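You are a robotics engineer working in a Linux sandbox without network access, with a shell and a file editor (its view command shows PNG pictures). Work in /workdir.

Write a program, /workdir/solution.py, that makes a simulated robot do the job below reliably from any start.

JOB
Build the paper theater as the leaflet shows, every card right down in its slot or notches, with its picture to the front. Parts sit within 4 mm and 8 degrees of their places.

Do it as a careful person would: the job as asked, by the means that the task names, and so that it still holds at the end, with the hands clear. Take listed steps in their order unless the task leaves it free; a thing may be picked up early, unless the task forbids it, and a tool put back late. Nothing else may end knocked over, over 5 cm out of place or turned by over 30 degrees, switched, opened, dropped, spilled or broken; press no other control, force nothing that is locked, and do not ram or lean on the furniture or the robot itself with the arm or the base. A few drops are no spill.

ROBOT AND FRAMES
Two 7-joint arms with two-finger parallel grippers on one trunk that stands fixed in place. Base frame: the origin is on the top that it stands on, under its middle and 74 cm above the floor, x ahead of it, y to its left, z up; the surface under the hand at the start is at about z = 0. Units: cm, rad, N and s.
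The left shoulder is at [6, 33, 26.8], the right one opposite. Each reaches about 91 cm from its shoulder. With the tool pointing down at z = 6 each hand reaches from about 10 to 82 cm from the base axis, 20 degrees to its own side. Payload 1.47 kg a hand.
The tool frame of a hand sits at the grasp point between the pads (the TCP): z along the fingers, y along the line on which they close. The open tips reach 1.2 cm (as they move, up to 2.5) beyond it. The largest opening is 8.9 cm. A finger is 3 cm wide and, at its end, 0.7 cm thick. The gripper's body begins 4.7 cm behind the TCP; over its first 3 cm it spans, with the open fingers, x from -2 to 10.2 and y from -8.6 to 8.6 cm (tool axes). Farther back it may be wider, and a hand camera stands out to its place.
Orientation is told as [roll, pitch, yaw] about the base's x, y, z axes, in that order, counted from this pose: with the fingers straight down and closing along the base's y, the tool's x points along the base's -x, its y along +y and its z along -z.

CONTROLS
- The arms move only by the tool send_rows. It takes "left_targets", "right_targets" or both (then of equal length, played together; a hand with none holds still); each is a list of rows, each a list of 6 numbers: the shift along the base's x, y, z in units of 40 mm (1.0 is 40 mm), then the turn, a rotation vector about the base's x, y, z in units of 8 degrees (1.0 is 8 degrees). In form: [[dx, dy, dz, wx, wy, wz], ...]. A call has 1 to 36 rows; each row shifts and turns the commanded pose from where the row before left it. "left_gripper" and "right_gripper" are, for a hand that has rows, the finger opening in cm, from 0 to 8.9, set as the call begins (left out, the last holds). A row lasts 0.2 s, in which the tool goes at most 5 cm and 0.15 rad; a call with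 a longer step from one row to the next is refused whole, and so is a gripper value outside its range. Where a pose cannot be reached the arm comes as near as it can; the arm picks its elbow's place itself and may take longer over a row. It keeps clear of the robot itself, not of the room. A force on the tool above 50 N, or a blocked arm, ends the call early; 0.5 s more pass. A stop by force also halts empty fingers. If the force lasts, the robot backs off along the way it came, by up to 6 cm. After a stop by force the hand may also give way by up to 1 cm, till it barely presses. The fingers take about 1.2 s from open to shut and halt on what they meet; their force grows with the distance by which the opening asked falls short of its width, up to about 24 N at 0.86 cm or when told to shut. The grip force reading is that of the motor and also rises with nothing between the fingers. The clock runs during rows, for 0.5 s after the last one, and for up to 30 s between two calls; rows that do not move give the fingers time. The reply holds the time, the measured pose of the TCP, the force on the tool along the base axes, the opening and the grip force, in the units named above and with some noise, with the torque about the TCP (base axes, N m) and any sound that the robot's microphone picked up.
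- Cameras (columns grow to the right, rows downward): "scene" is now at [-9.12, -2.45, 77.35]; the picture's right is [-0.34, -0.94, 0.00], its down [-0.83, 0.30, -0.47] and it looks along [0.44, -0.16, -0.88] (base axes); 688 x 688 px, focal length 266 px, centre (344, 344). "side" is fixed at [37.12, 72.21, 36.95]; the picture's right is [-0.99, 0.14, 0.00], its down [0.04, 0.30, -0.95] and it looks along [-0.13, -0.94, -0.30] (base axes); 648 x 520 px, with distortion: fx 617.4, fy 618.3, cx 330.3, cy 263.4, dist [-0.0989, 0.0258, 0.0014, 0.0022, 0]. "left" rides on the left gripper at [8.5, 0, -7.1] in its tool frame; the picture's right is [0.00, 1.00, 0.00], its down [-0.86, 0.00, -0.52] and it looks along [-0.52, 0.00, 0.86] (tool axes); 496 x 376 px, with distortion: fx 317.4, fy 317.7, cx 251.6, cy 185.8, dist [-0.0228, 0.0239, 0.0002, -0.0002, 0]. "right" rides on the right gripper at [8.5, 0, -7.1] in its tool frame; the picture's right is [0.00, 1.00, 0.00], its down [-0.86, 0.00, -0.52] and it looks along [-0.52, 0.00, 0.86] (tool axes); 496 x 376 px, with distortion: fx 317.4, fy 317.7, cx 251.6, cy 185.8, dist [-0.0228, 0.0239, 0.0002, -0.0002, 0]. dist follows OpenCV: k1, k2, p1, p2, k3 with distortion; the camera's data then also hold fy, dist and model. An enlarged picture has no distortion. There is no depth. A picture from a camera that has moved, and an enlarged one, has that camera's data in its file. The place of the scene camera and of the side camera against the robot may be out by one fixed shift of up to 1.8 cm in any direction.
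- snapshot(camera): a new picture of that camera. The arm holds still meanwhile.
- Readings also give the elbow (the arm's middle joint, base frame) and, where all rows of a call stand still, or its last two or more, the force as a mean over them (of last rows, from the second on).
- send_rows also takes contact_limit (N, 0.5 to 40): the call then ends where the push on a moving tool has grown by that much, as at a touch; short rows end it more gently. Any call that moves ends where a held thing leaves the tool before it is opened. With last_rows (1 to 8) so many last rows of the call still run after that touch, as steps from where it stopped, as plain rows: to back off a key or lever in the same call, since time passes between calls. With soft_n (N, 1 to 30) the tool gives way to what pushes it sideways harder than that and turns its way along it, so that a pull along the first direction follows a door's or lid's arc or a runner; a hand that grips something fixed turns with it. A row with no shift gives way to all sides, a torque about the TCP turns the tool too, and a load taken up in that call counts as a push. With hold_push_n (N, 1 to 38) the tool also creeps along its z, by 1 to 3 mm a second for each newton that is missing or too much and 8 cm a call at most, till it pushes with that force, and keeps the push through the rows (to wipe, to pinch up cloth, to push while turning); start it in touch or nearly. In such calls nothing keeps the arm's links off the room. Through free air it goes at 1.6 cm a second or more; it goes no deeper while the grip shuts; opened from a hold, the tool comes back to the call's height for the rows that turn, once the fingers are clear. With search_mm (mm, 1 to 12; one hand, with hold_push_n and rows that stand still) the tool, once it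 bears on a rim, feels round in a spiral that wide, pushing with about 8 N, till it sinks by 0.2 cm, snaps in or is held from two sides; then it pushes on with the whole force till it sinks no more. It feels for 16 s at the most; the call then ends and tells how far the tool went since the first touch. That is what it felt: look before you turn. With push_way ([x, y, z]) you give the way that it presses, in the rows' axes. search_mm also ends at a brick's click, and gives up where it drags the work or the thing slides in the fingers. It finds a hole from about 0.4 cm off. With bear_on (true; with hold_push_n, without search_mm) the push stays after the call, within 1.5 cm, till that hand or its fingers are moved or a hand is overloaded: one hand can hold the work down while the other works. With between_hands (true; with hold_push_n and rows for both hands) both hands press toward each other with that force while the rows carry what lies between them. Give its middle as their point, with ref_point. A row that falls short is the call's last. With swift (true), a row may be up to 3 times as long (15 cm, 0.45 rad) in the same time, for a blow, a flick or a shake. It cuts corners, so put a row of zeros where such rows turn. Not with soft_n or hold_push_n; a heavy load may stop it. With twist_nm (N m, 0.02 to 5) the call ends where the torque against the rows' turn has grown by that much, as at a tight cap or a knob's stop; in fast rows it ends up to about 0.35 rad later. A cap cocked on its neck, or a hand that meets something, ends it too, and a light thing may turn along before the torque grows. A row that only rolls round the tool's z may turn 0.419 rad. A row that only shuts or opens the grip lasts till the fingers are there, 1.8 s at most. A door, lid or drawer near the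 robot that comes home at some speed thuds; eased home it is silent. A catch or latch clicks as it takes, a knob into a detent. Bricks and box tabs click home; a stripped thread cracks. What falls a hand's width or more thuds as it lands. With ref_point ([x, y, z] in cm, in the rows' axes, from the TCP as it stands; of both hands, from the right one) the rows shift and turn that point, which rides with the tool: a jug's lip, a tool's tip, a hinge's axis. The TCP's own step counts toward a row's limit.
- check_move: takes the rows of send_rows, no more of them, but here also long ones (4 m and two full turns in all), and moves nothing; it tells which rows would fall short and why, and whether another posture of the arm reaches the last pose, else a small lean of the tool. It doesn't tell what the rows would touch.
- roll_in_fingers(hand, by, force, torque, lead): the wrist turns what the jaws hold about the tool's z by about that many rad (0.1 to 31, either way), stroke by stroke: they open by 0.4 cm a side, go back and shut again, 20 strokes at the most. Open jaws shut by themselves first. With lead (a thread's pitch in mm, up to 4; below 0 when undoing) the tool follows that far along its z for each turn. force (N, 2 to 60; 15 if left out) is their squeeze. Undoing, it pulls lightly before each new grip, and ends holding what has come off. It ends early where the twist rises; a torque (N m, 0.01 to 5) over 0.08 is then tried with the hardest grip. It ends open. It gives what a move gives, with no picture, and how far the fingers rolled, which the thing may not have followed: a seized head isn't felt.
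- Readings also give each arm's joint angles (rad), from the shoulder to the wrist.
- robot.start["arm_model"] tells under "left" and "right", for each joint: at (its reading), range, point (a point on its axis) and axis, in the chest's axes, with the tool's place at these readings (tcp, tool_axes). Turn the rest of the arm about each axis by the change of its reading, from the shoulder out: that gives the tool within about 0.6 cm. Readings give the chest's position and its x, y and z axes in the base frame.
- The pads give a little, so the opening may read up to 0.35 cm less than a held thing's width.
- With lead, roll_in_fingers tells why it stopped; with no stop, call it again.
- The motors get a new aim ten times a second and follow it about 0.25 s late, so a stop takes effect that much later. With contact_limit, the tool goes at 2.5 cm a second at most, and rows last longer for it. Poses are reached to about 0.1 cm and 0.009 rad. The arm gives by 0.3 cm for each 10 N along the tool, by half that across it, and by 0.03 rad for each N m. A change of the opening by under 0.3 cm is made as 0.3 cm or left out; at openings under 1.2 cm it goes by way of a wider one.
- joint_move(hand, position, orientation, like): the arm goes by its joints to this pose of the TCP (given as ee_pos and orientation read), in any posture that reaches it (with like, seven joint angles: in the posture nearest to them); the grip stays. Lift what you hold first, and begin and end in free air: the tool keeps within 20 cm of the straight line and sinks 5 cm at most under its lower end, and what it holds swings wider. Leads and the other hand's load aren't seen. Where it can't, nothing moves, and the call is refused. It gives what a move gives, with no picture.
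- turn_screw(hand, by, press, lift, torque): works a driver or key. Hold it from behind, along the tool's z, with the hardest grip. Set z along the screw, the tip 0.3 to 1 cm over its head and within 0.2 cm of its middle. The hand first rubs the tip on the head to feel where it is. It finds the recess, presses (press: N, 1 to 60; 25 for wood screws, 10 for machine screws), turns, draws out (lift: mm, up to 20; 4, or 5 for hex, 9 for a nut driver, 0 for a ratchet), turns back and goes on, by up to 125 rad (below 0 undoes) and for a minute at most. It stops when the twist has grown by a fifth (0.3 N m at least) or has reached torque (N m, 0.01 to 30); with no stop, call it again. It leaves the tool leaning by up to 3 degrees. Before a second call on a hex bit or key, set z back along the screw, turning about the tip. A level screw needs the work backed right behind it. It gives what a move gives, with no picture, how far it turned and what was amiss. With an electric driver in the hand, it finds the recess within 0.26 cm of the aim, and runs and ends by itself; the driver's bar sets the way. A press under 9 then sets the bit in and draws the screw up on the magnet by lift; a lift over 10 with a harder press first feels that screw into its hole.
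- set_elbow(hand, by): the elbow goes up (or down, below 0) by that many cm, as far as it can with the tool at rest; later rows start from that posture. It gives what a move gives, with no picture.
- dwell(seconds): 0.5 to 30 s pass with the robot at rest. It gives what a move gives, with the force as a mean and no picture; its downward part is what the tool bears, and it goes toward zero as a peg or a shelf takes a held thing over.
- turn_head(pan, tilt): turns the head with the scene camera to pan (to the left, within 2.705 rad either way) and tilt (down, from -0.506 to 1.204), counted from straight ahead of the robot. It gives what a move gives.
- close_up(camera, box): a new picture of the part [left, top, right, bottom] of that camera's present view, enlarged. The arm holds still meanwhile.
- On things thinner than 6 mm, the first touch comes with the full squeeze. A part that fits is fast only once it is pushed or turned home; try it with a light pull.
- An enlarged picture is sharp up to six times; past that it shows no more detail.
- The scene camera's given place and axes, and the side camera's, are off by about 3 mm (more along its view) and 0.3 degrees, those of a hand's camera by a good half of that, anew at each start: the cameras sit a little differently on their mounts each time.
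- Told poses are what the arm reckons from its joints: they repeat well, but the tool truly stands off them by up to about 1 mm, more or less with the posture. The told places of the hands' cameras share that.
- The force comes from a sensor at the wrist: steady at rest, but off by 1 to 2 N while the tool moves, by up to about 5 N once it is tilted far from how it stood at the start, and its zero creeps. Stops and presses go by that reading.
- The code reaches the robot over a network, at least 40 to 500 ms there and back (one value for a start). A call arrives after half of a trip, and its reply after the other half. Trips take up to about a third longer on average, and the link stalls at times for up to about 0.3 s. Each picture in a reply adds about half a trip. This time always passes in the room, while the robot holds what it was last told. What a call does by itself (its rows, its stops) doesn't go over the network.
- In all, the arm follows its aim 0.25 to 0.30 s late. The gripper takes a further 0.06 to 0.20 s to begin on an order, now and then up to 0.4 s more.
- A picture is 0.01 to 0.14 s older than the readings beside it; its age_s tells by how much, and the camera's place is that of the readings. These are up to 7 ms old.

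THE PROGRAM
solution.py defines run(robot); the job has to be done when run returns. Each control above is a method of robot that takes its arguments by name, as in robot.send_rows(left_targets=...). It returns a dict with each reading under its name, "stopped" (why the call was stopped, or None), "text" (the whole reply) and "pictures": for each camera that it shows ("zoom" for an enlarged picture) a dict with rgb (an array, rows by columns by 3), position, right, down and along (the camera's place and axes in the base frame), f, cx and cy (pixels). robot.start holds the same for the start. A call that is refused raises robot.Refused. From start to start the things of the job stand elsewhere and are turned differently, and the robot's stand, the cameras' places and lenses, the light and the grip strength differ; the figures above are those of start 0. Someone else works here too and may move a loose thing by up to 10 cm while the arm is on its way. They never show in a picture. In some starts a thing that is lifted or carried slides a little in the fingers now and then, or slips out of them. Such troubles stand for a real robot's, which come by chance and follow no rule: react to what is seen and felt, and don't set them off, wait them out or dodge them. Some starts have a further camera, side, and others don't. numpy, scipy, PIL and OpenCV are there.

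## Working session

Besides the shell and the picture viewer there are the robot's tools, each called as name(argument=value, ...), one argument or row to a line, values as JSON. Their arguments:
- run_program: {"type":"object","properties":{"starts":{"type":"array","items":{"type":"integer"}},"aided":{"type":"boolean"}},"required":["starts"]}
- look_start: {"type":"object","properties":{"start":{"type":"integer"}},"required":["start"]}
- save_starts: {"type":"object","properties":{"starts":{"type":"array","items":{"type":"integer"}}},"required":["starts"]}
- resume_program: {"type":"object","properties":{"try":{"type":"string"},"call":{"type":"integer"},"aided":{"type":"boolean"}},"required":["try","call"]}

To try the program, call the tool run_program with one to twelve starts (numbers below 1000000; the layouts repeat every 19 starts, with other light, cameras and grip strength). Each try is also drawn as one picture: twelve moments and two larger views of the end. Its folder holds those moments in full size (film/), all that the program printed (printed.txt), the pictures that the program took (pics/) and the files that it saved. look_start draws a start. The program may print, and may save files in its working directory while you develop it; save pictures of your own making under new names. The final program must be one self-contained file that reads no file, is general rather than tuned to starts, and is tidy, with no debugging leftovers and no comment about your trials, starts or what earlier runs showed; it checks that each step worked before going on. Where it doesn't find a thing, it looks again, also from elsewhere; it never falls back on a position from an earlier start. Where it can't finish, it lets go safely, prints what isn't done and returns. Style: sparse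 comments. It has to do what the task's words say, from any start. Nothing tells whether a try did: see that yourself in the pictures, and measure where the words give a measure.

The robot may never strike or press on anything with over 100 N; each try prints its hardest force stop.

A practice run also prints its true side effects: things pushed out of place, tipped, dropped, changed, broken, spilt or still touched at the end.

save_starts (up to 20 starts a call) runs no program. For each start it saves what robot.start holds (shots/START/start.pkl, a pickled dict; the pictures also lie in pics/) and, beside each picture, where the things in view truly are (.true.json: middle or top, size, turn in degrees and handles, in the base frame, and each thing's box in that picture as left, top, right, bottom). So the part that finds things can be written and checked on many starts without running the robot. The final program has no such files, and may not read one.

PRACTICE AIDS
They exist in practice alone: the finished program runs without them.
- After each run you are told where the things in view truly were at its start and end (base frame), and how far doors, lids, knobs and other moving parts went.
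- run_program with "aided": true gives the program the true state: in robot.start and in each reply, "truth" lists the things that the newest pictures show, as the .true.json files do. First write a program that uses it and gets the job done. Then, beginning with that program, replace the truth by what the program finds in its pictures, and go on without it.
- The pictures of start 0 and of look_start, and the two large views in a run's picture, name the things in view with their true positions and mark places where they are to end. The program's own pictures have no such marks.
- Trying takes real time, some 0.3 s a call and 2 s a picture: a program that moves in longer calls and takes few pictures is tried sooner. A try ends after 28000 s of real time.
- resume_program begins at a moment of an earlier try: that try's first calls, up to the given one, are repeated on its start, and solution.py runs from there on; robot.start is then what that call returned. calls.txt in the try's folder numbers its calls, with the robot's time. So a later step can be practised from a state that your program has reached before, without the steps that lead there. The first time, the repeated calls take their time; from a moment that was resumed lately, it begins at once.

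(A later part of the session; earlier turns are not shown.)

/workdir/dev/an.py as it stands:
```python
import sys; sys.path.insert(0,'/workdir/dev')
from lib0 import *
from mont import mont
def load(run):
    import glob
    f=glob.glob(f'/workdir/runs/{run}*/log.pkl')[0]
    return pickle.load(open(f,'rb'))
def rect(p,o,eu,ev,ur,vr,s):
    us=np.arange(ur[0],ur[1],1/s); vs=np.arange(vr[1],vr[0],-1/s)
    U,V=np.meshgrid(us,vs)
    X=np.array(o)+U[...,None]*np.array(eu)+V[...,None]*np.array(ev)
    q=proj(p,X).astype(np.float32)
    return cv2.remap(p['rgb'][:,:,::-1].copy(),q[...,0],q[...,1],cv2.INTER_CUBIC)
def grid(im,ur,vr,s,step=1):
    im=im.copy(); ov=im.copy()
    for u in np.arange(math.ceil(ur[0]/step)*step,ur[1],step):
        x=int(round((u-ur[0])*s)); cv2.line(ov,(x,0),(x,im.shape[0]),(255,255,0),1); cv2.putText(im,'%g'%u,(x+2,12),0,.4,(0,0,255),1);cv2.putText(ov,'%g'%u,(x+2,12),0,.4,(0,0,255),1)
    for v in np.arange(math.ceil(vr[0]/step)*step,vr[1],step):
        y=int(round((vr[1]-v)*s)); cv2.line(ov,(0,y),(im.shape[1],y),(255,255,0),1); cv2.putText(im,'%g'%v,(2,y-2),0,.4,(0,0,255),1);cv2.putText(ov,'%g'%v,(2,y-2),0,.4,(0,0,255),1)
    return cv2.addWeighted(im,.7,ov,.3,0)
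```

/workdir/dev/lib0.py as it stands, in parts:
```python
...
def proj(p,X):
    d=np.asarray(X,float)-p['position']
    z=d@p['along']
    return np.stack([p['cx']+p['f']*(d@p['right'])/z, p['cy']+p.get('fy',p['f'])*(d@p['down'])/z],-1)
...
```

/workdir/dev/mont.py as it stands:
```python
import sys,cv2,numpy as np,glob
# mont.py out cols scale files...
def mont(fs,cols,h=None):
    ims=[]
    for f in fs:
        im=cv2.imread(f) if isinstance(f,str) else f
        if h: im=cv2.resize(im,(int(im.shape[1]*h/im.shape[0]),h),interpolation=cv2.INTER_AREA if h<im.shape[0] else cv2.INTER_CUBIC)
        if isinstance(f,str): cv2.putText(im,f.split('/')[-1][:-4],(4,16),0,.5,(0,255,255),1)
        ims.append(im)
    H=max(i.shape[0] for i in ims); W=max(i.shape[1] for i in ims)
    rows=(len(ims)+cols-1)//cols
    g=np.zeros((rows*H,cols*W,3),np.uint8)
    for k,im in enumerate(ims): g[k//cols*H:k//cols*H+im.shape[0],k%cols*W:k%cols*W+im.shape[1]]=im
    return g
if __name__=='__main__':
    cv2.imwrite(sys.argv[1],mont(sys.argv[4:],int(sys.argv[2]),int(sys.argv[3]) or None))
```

View /workdir/pics/m.png

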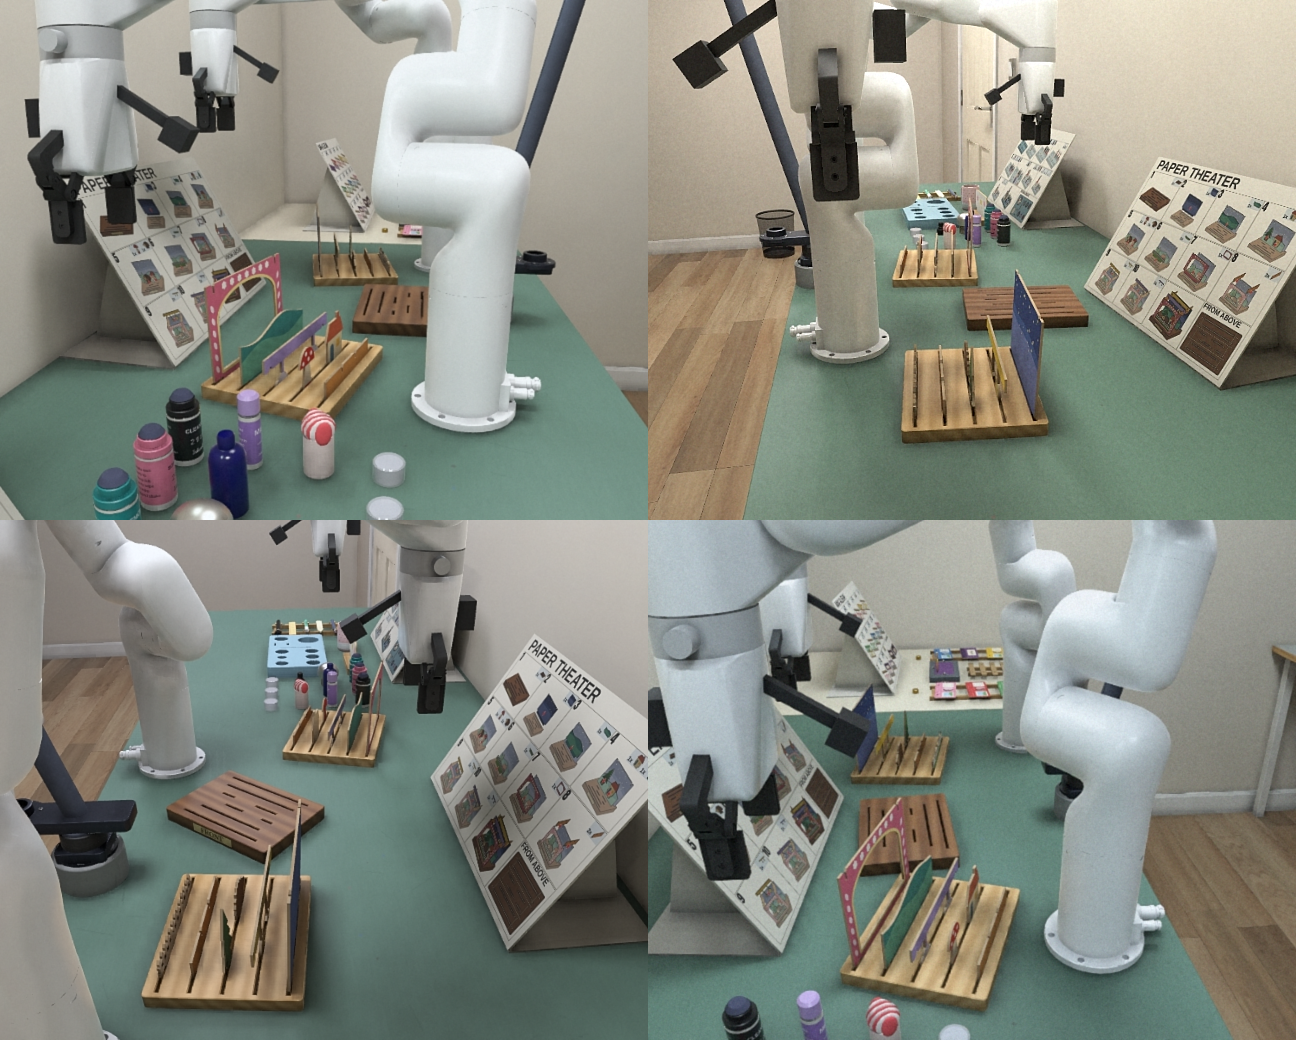

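```bash
cd /workdir; cat > dev/kin0.py <<'EOF'
import sys; sys.path.insert(0,'dev')
from an import *
np.set_printoptions(suppress=True,precision=3,linewidth=200)
def zero(m):
    pts=np.array(m['point']); ax=np.array(m['axis']); ax/=np.linalg.norm(ax,axis=1)[:,None]
    R=np.eye(3); t=np.zeros(3); P=[];A=[]
    for p,a,q in zip(pts,ax,m['at']):
        P.append(R@p+t); A.append(R@a)
        Q=Rot.from_rotvec(-q*a).as_matrix(); t=t+R@(p-Q@p); R=R@Q
    return np.array(P),np.array(A),R@m['tcp']+t,R@np.array(m['tool_axes']).T
for s in (0,15):
    d=pickle.load(open(f'shots/{s}/start.pkl','rb'))
    for h in ('left','right'):
        P,A,t,R=zero(d['arm_model'][h]); print(h); print(np.hstack([P,A])); print(t,R.ravel())
ims=[]
for s,cx in ((4,6),(3,6),(13,6),(8,6)):
    d=pickle.load(open(f'shots/{s}/start.pkl','rb')); p=d['pictures']['side']
    if s in (13,8):
        ims.append(grid(rect(p,[0,0,0],[1,0,0],[0,0,1],(-16,20),(-2,44),14),(-16,20),(-2,44),14,2))
    else:
        ims.append(grid(rect(p,[6,33,0],[1,0,0],[0,0,1],(-18,18),(-2,44),14),(-18,18),(-2,44),14,2))
cv2.imwrite('pics/m.png',mont(ims,4))
EOF
python3 dev/kin0.py
```

```text
left
[[ 6.    33.     0.     0.     0.    -1.   ]
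 [ 6.    33.     0.    -0.     1.     0.   ]
 [ 5.998 32.998 29.303 -0.     0.    -1.   ]
 [11.255 33.003 29.305  0.     1.     0.   ]
 [ 3.504 33.002 63.551 -0.     0.    -1.   ]
 [ 3.504 33.002 63.551 -0.     1.     0.   ]
 [-4.099 32.994 73.252 -0.     0.    -1.   ]]
[-4.101 32.986 88.232] [-1.  0.  0. -0. -1. -0.  0. -0.  1.]
right
[[  6.    -33.      0.      0.      0.      1.   ]
 [  6.    -33.      0.     -0.      1.      0.   ]
 [  6.006 -32.997  29.304   0.     -0.      1.   ]
 [ 11.258 -33.002  29.308  -0.      1.      0.   ]
 [  3.514 -32.999  63.555  -0.     -0.      1.   ]
 [  3.514 -32.999  63.555  -0.      1.      0.   ]
 [ -4.094 -33.004  73.259  -0.     -0.      1.   ]]
[ -4.095 -32.999  88.229] [-1.  0. -0. -0. -1. -0. -0. -0.  1.]
left
[[ 6.    33.     0.     0.     0.    -1.   ]
 [ 6.    33.     0.    -0.     1.     0.   ]
 [ 5.996 33.001 29.3    0.    -0.    -1.   ]
 [11.252 32.999 29.305 -0.     1.    -0.   ]
 [ 3.502 33.    63.544  0.    -0.    -1.   ]
 [ 3.502 33.    63.544 -0.     1.    -0.   ]
 [-4.104 32.999 73.251 -0.    -0.    -1.   ]]
[-4.102 32.993 88.231] [-1.  0.  0. -0. -1.  0.  0.  0.  1.]
right
[[  6.    -33.      0.      0.      0.      1.   ]
 [  6.    -33.      0.      0.      1.      0.   ]
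 [  5.997 -33.003  29.309   0.     -0.      1.   ]
 [ 11.251 -32.999  29.307  -0.      1.     -0.   ]
 [  3.508 -33.002  63.559   0.     -0.      1.   ]
 [  3.508 -33.002  63.559  -0.      1.      0.   ]
 [ -4.087 -32.996  73.26    0.     -0.      1.   ]]
[ -4.092 -32.987  88.24 ] [-1.  0.  0. -0. -1. -0.  0. -0.  1.]
```

View /workdir/pics/m.png

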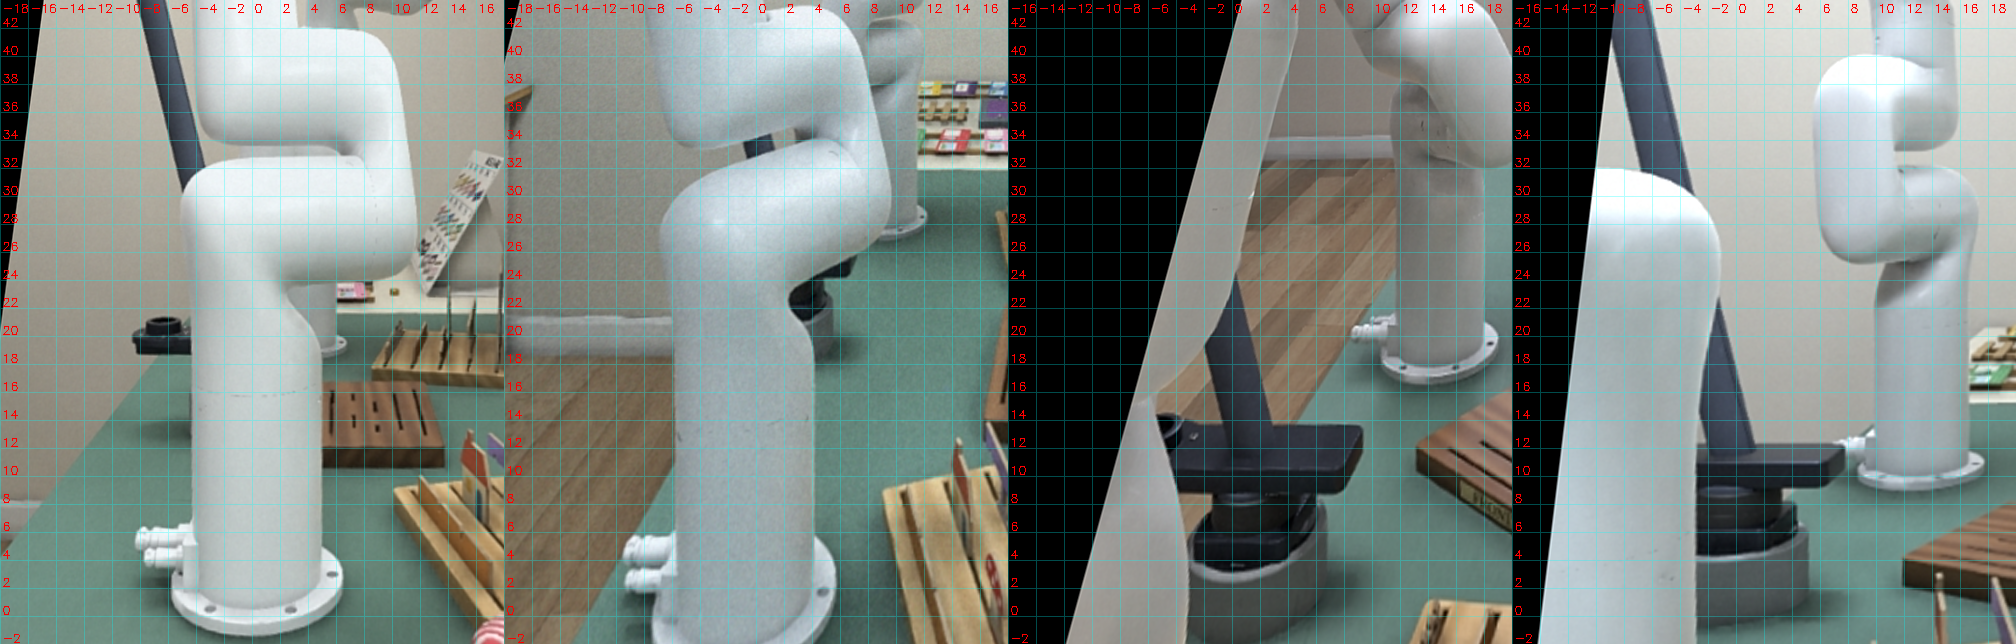

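```bash
cd /workdir; cat > dev/kin1.py <<'EOF'
import sys; sys.path.insert(0,'dev')
from an import *
exec(open('dev/kin0.py').read().split('for s in (0,15)')[0])
SPH=[(0,0,0,-22,4.8),(0,0,0,-16,4.8),(0,0,0,-10,4.8),(1,0,0,-5,4.8),(1,0,0,0,5),
(2,0,6.5,0,4.8),(2,0,6.5,5.5,4.6),(2,0,6,11,4.6),(2,0,0,12,4.8),(2,0,0,17,4.6),
(3,0,0,22,4.6),(3,3,-2,26,4.8),(3,5.25,-2,29.3,5),
(4,5.25,-7,29.3,4.6),(4,2,-7,34,4.2),(4,-2,-5,38,4.2),(4,-2.5,0,41,4.4),(4,-2.5,0,47,4.2),
(5,-2.5,0,53,4.2),(5,-2.5,3,59,4.2),(5,-2.5,3,63.5,4.2),
(6,-2.5,-3,63.5,4.2),(6,-6.5,-1.5,63.5,4.2),(6,-10.1,0,63.5,4.2),(6,-10.1,0,69,4)]
def frames(P,A,q):
    R=np.eye(3); t=np.zeros(3); out=[(R,t)]
    for p,a,x in zip(P,A,q):
        Q=Rot.from_rotvec(x*a).as_matrix(); t=t+R@(p-Q@p); R=R@Q; out.append((R,t))
    return out
if __name__=='__main__':
  ims=[]
  for s in (0,15,13,6):
    d=pickle.load(open(f'shots/{s}/start.pkl','rb')); p=d['pictures']['scene']; im=cv2.resize(p['rgb'][:,:,::-1],None,fx=1.4,fy=1.4)
    for h,sg in (('left',-1),('right',1)):
        P,A,t,R=zero(d['arm_model'][h]); F=frames(P,A,d[h+'_joint angles'])
        for k,x,y,z,r in SPH:
            X=F[k][0]@(P[0]+[x,sg*y,z])+F[k][1]+[0,0,26.8]
            dd=X-p['position']; n=dd/np.linalg.norm(dd); e1=np.cross(n,[0,0,1]); e1/=np.linalg.norm(e1); e2=np.cross(n,e1)
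            th=np.linspace(0,6.3,30)[:,None]; c=proj(p,X+r*(np.cos(th)*e1+np.sin(th)*e2))*1.4
            cv2.polylines(im,[c.astype(np.int32)],False,[(0,0,0),(255,0,0),(0,0,255),(0,160,0),(255,0,255),(0,140,255),(255,200,0)][k],1)
    ims.append(im[:800])
  cv2.imwrite('pics/m.png',mont(ims,2))
EOF
python3 dev/kin1.py
```

```text
(no output)
```

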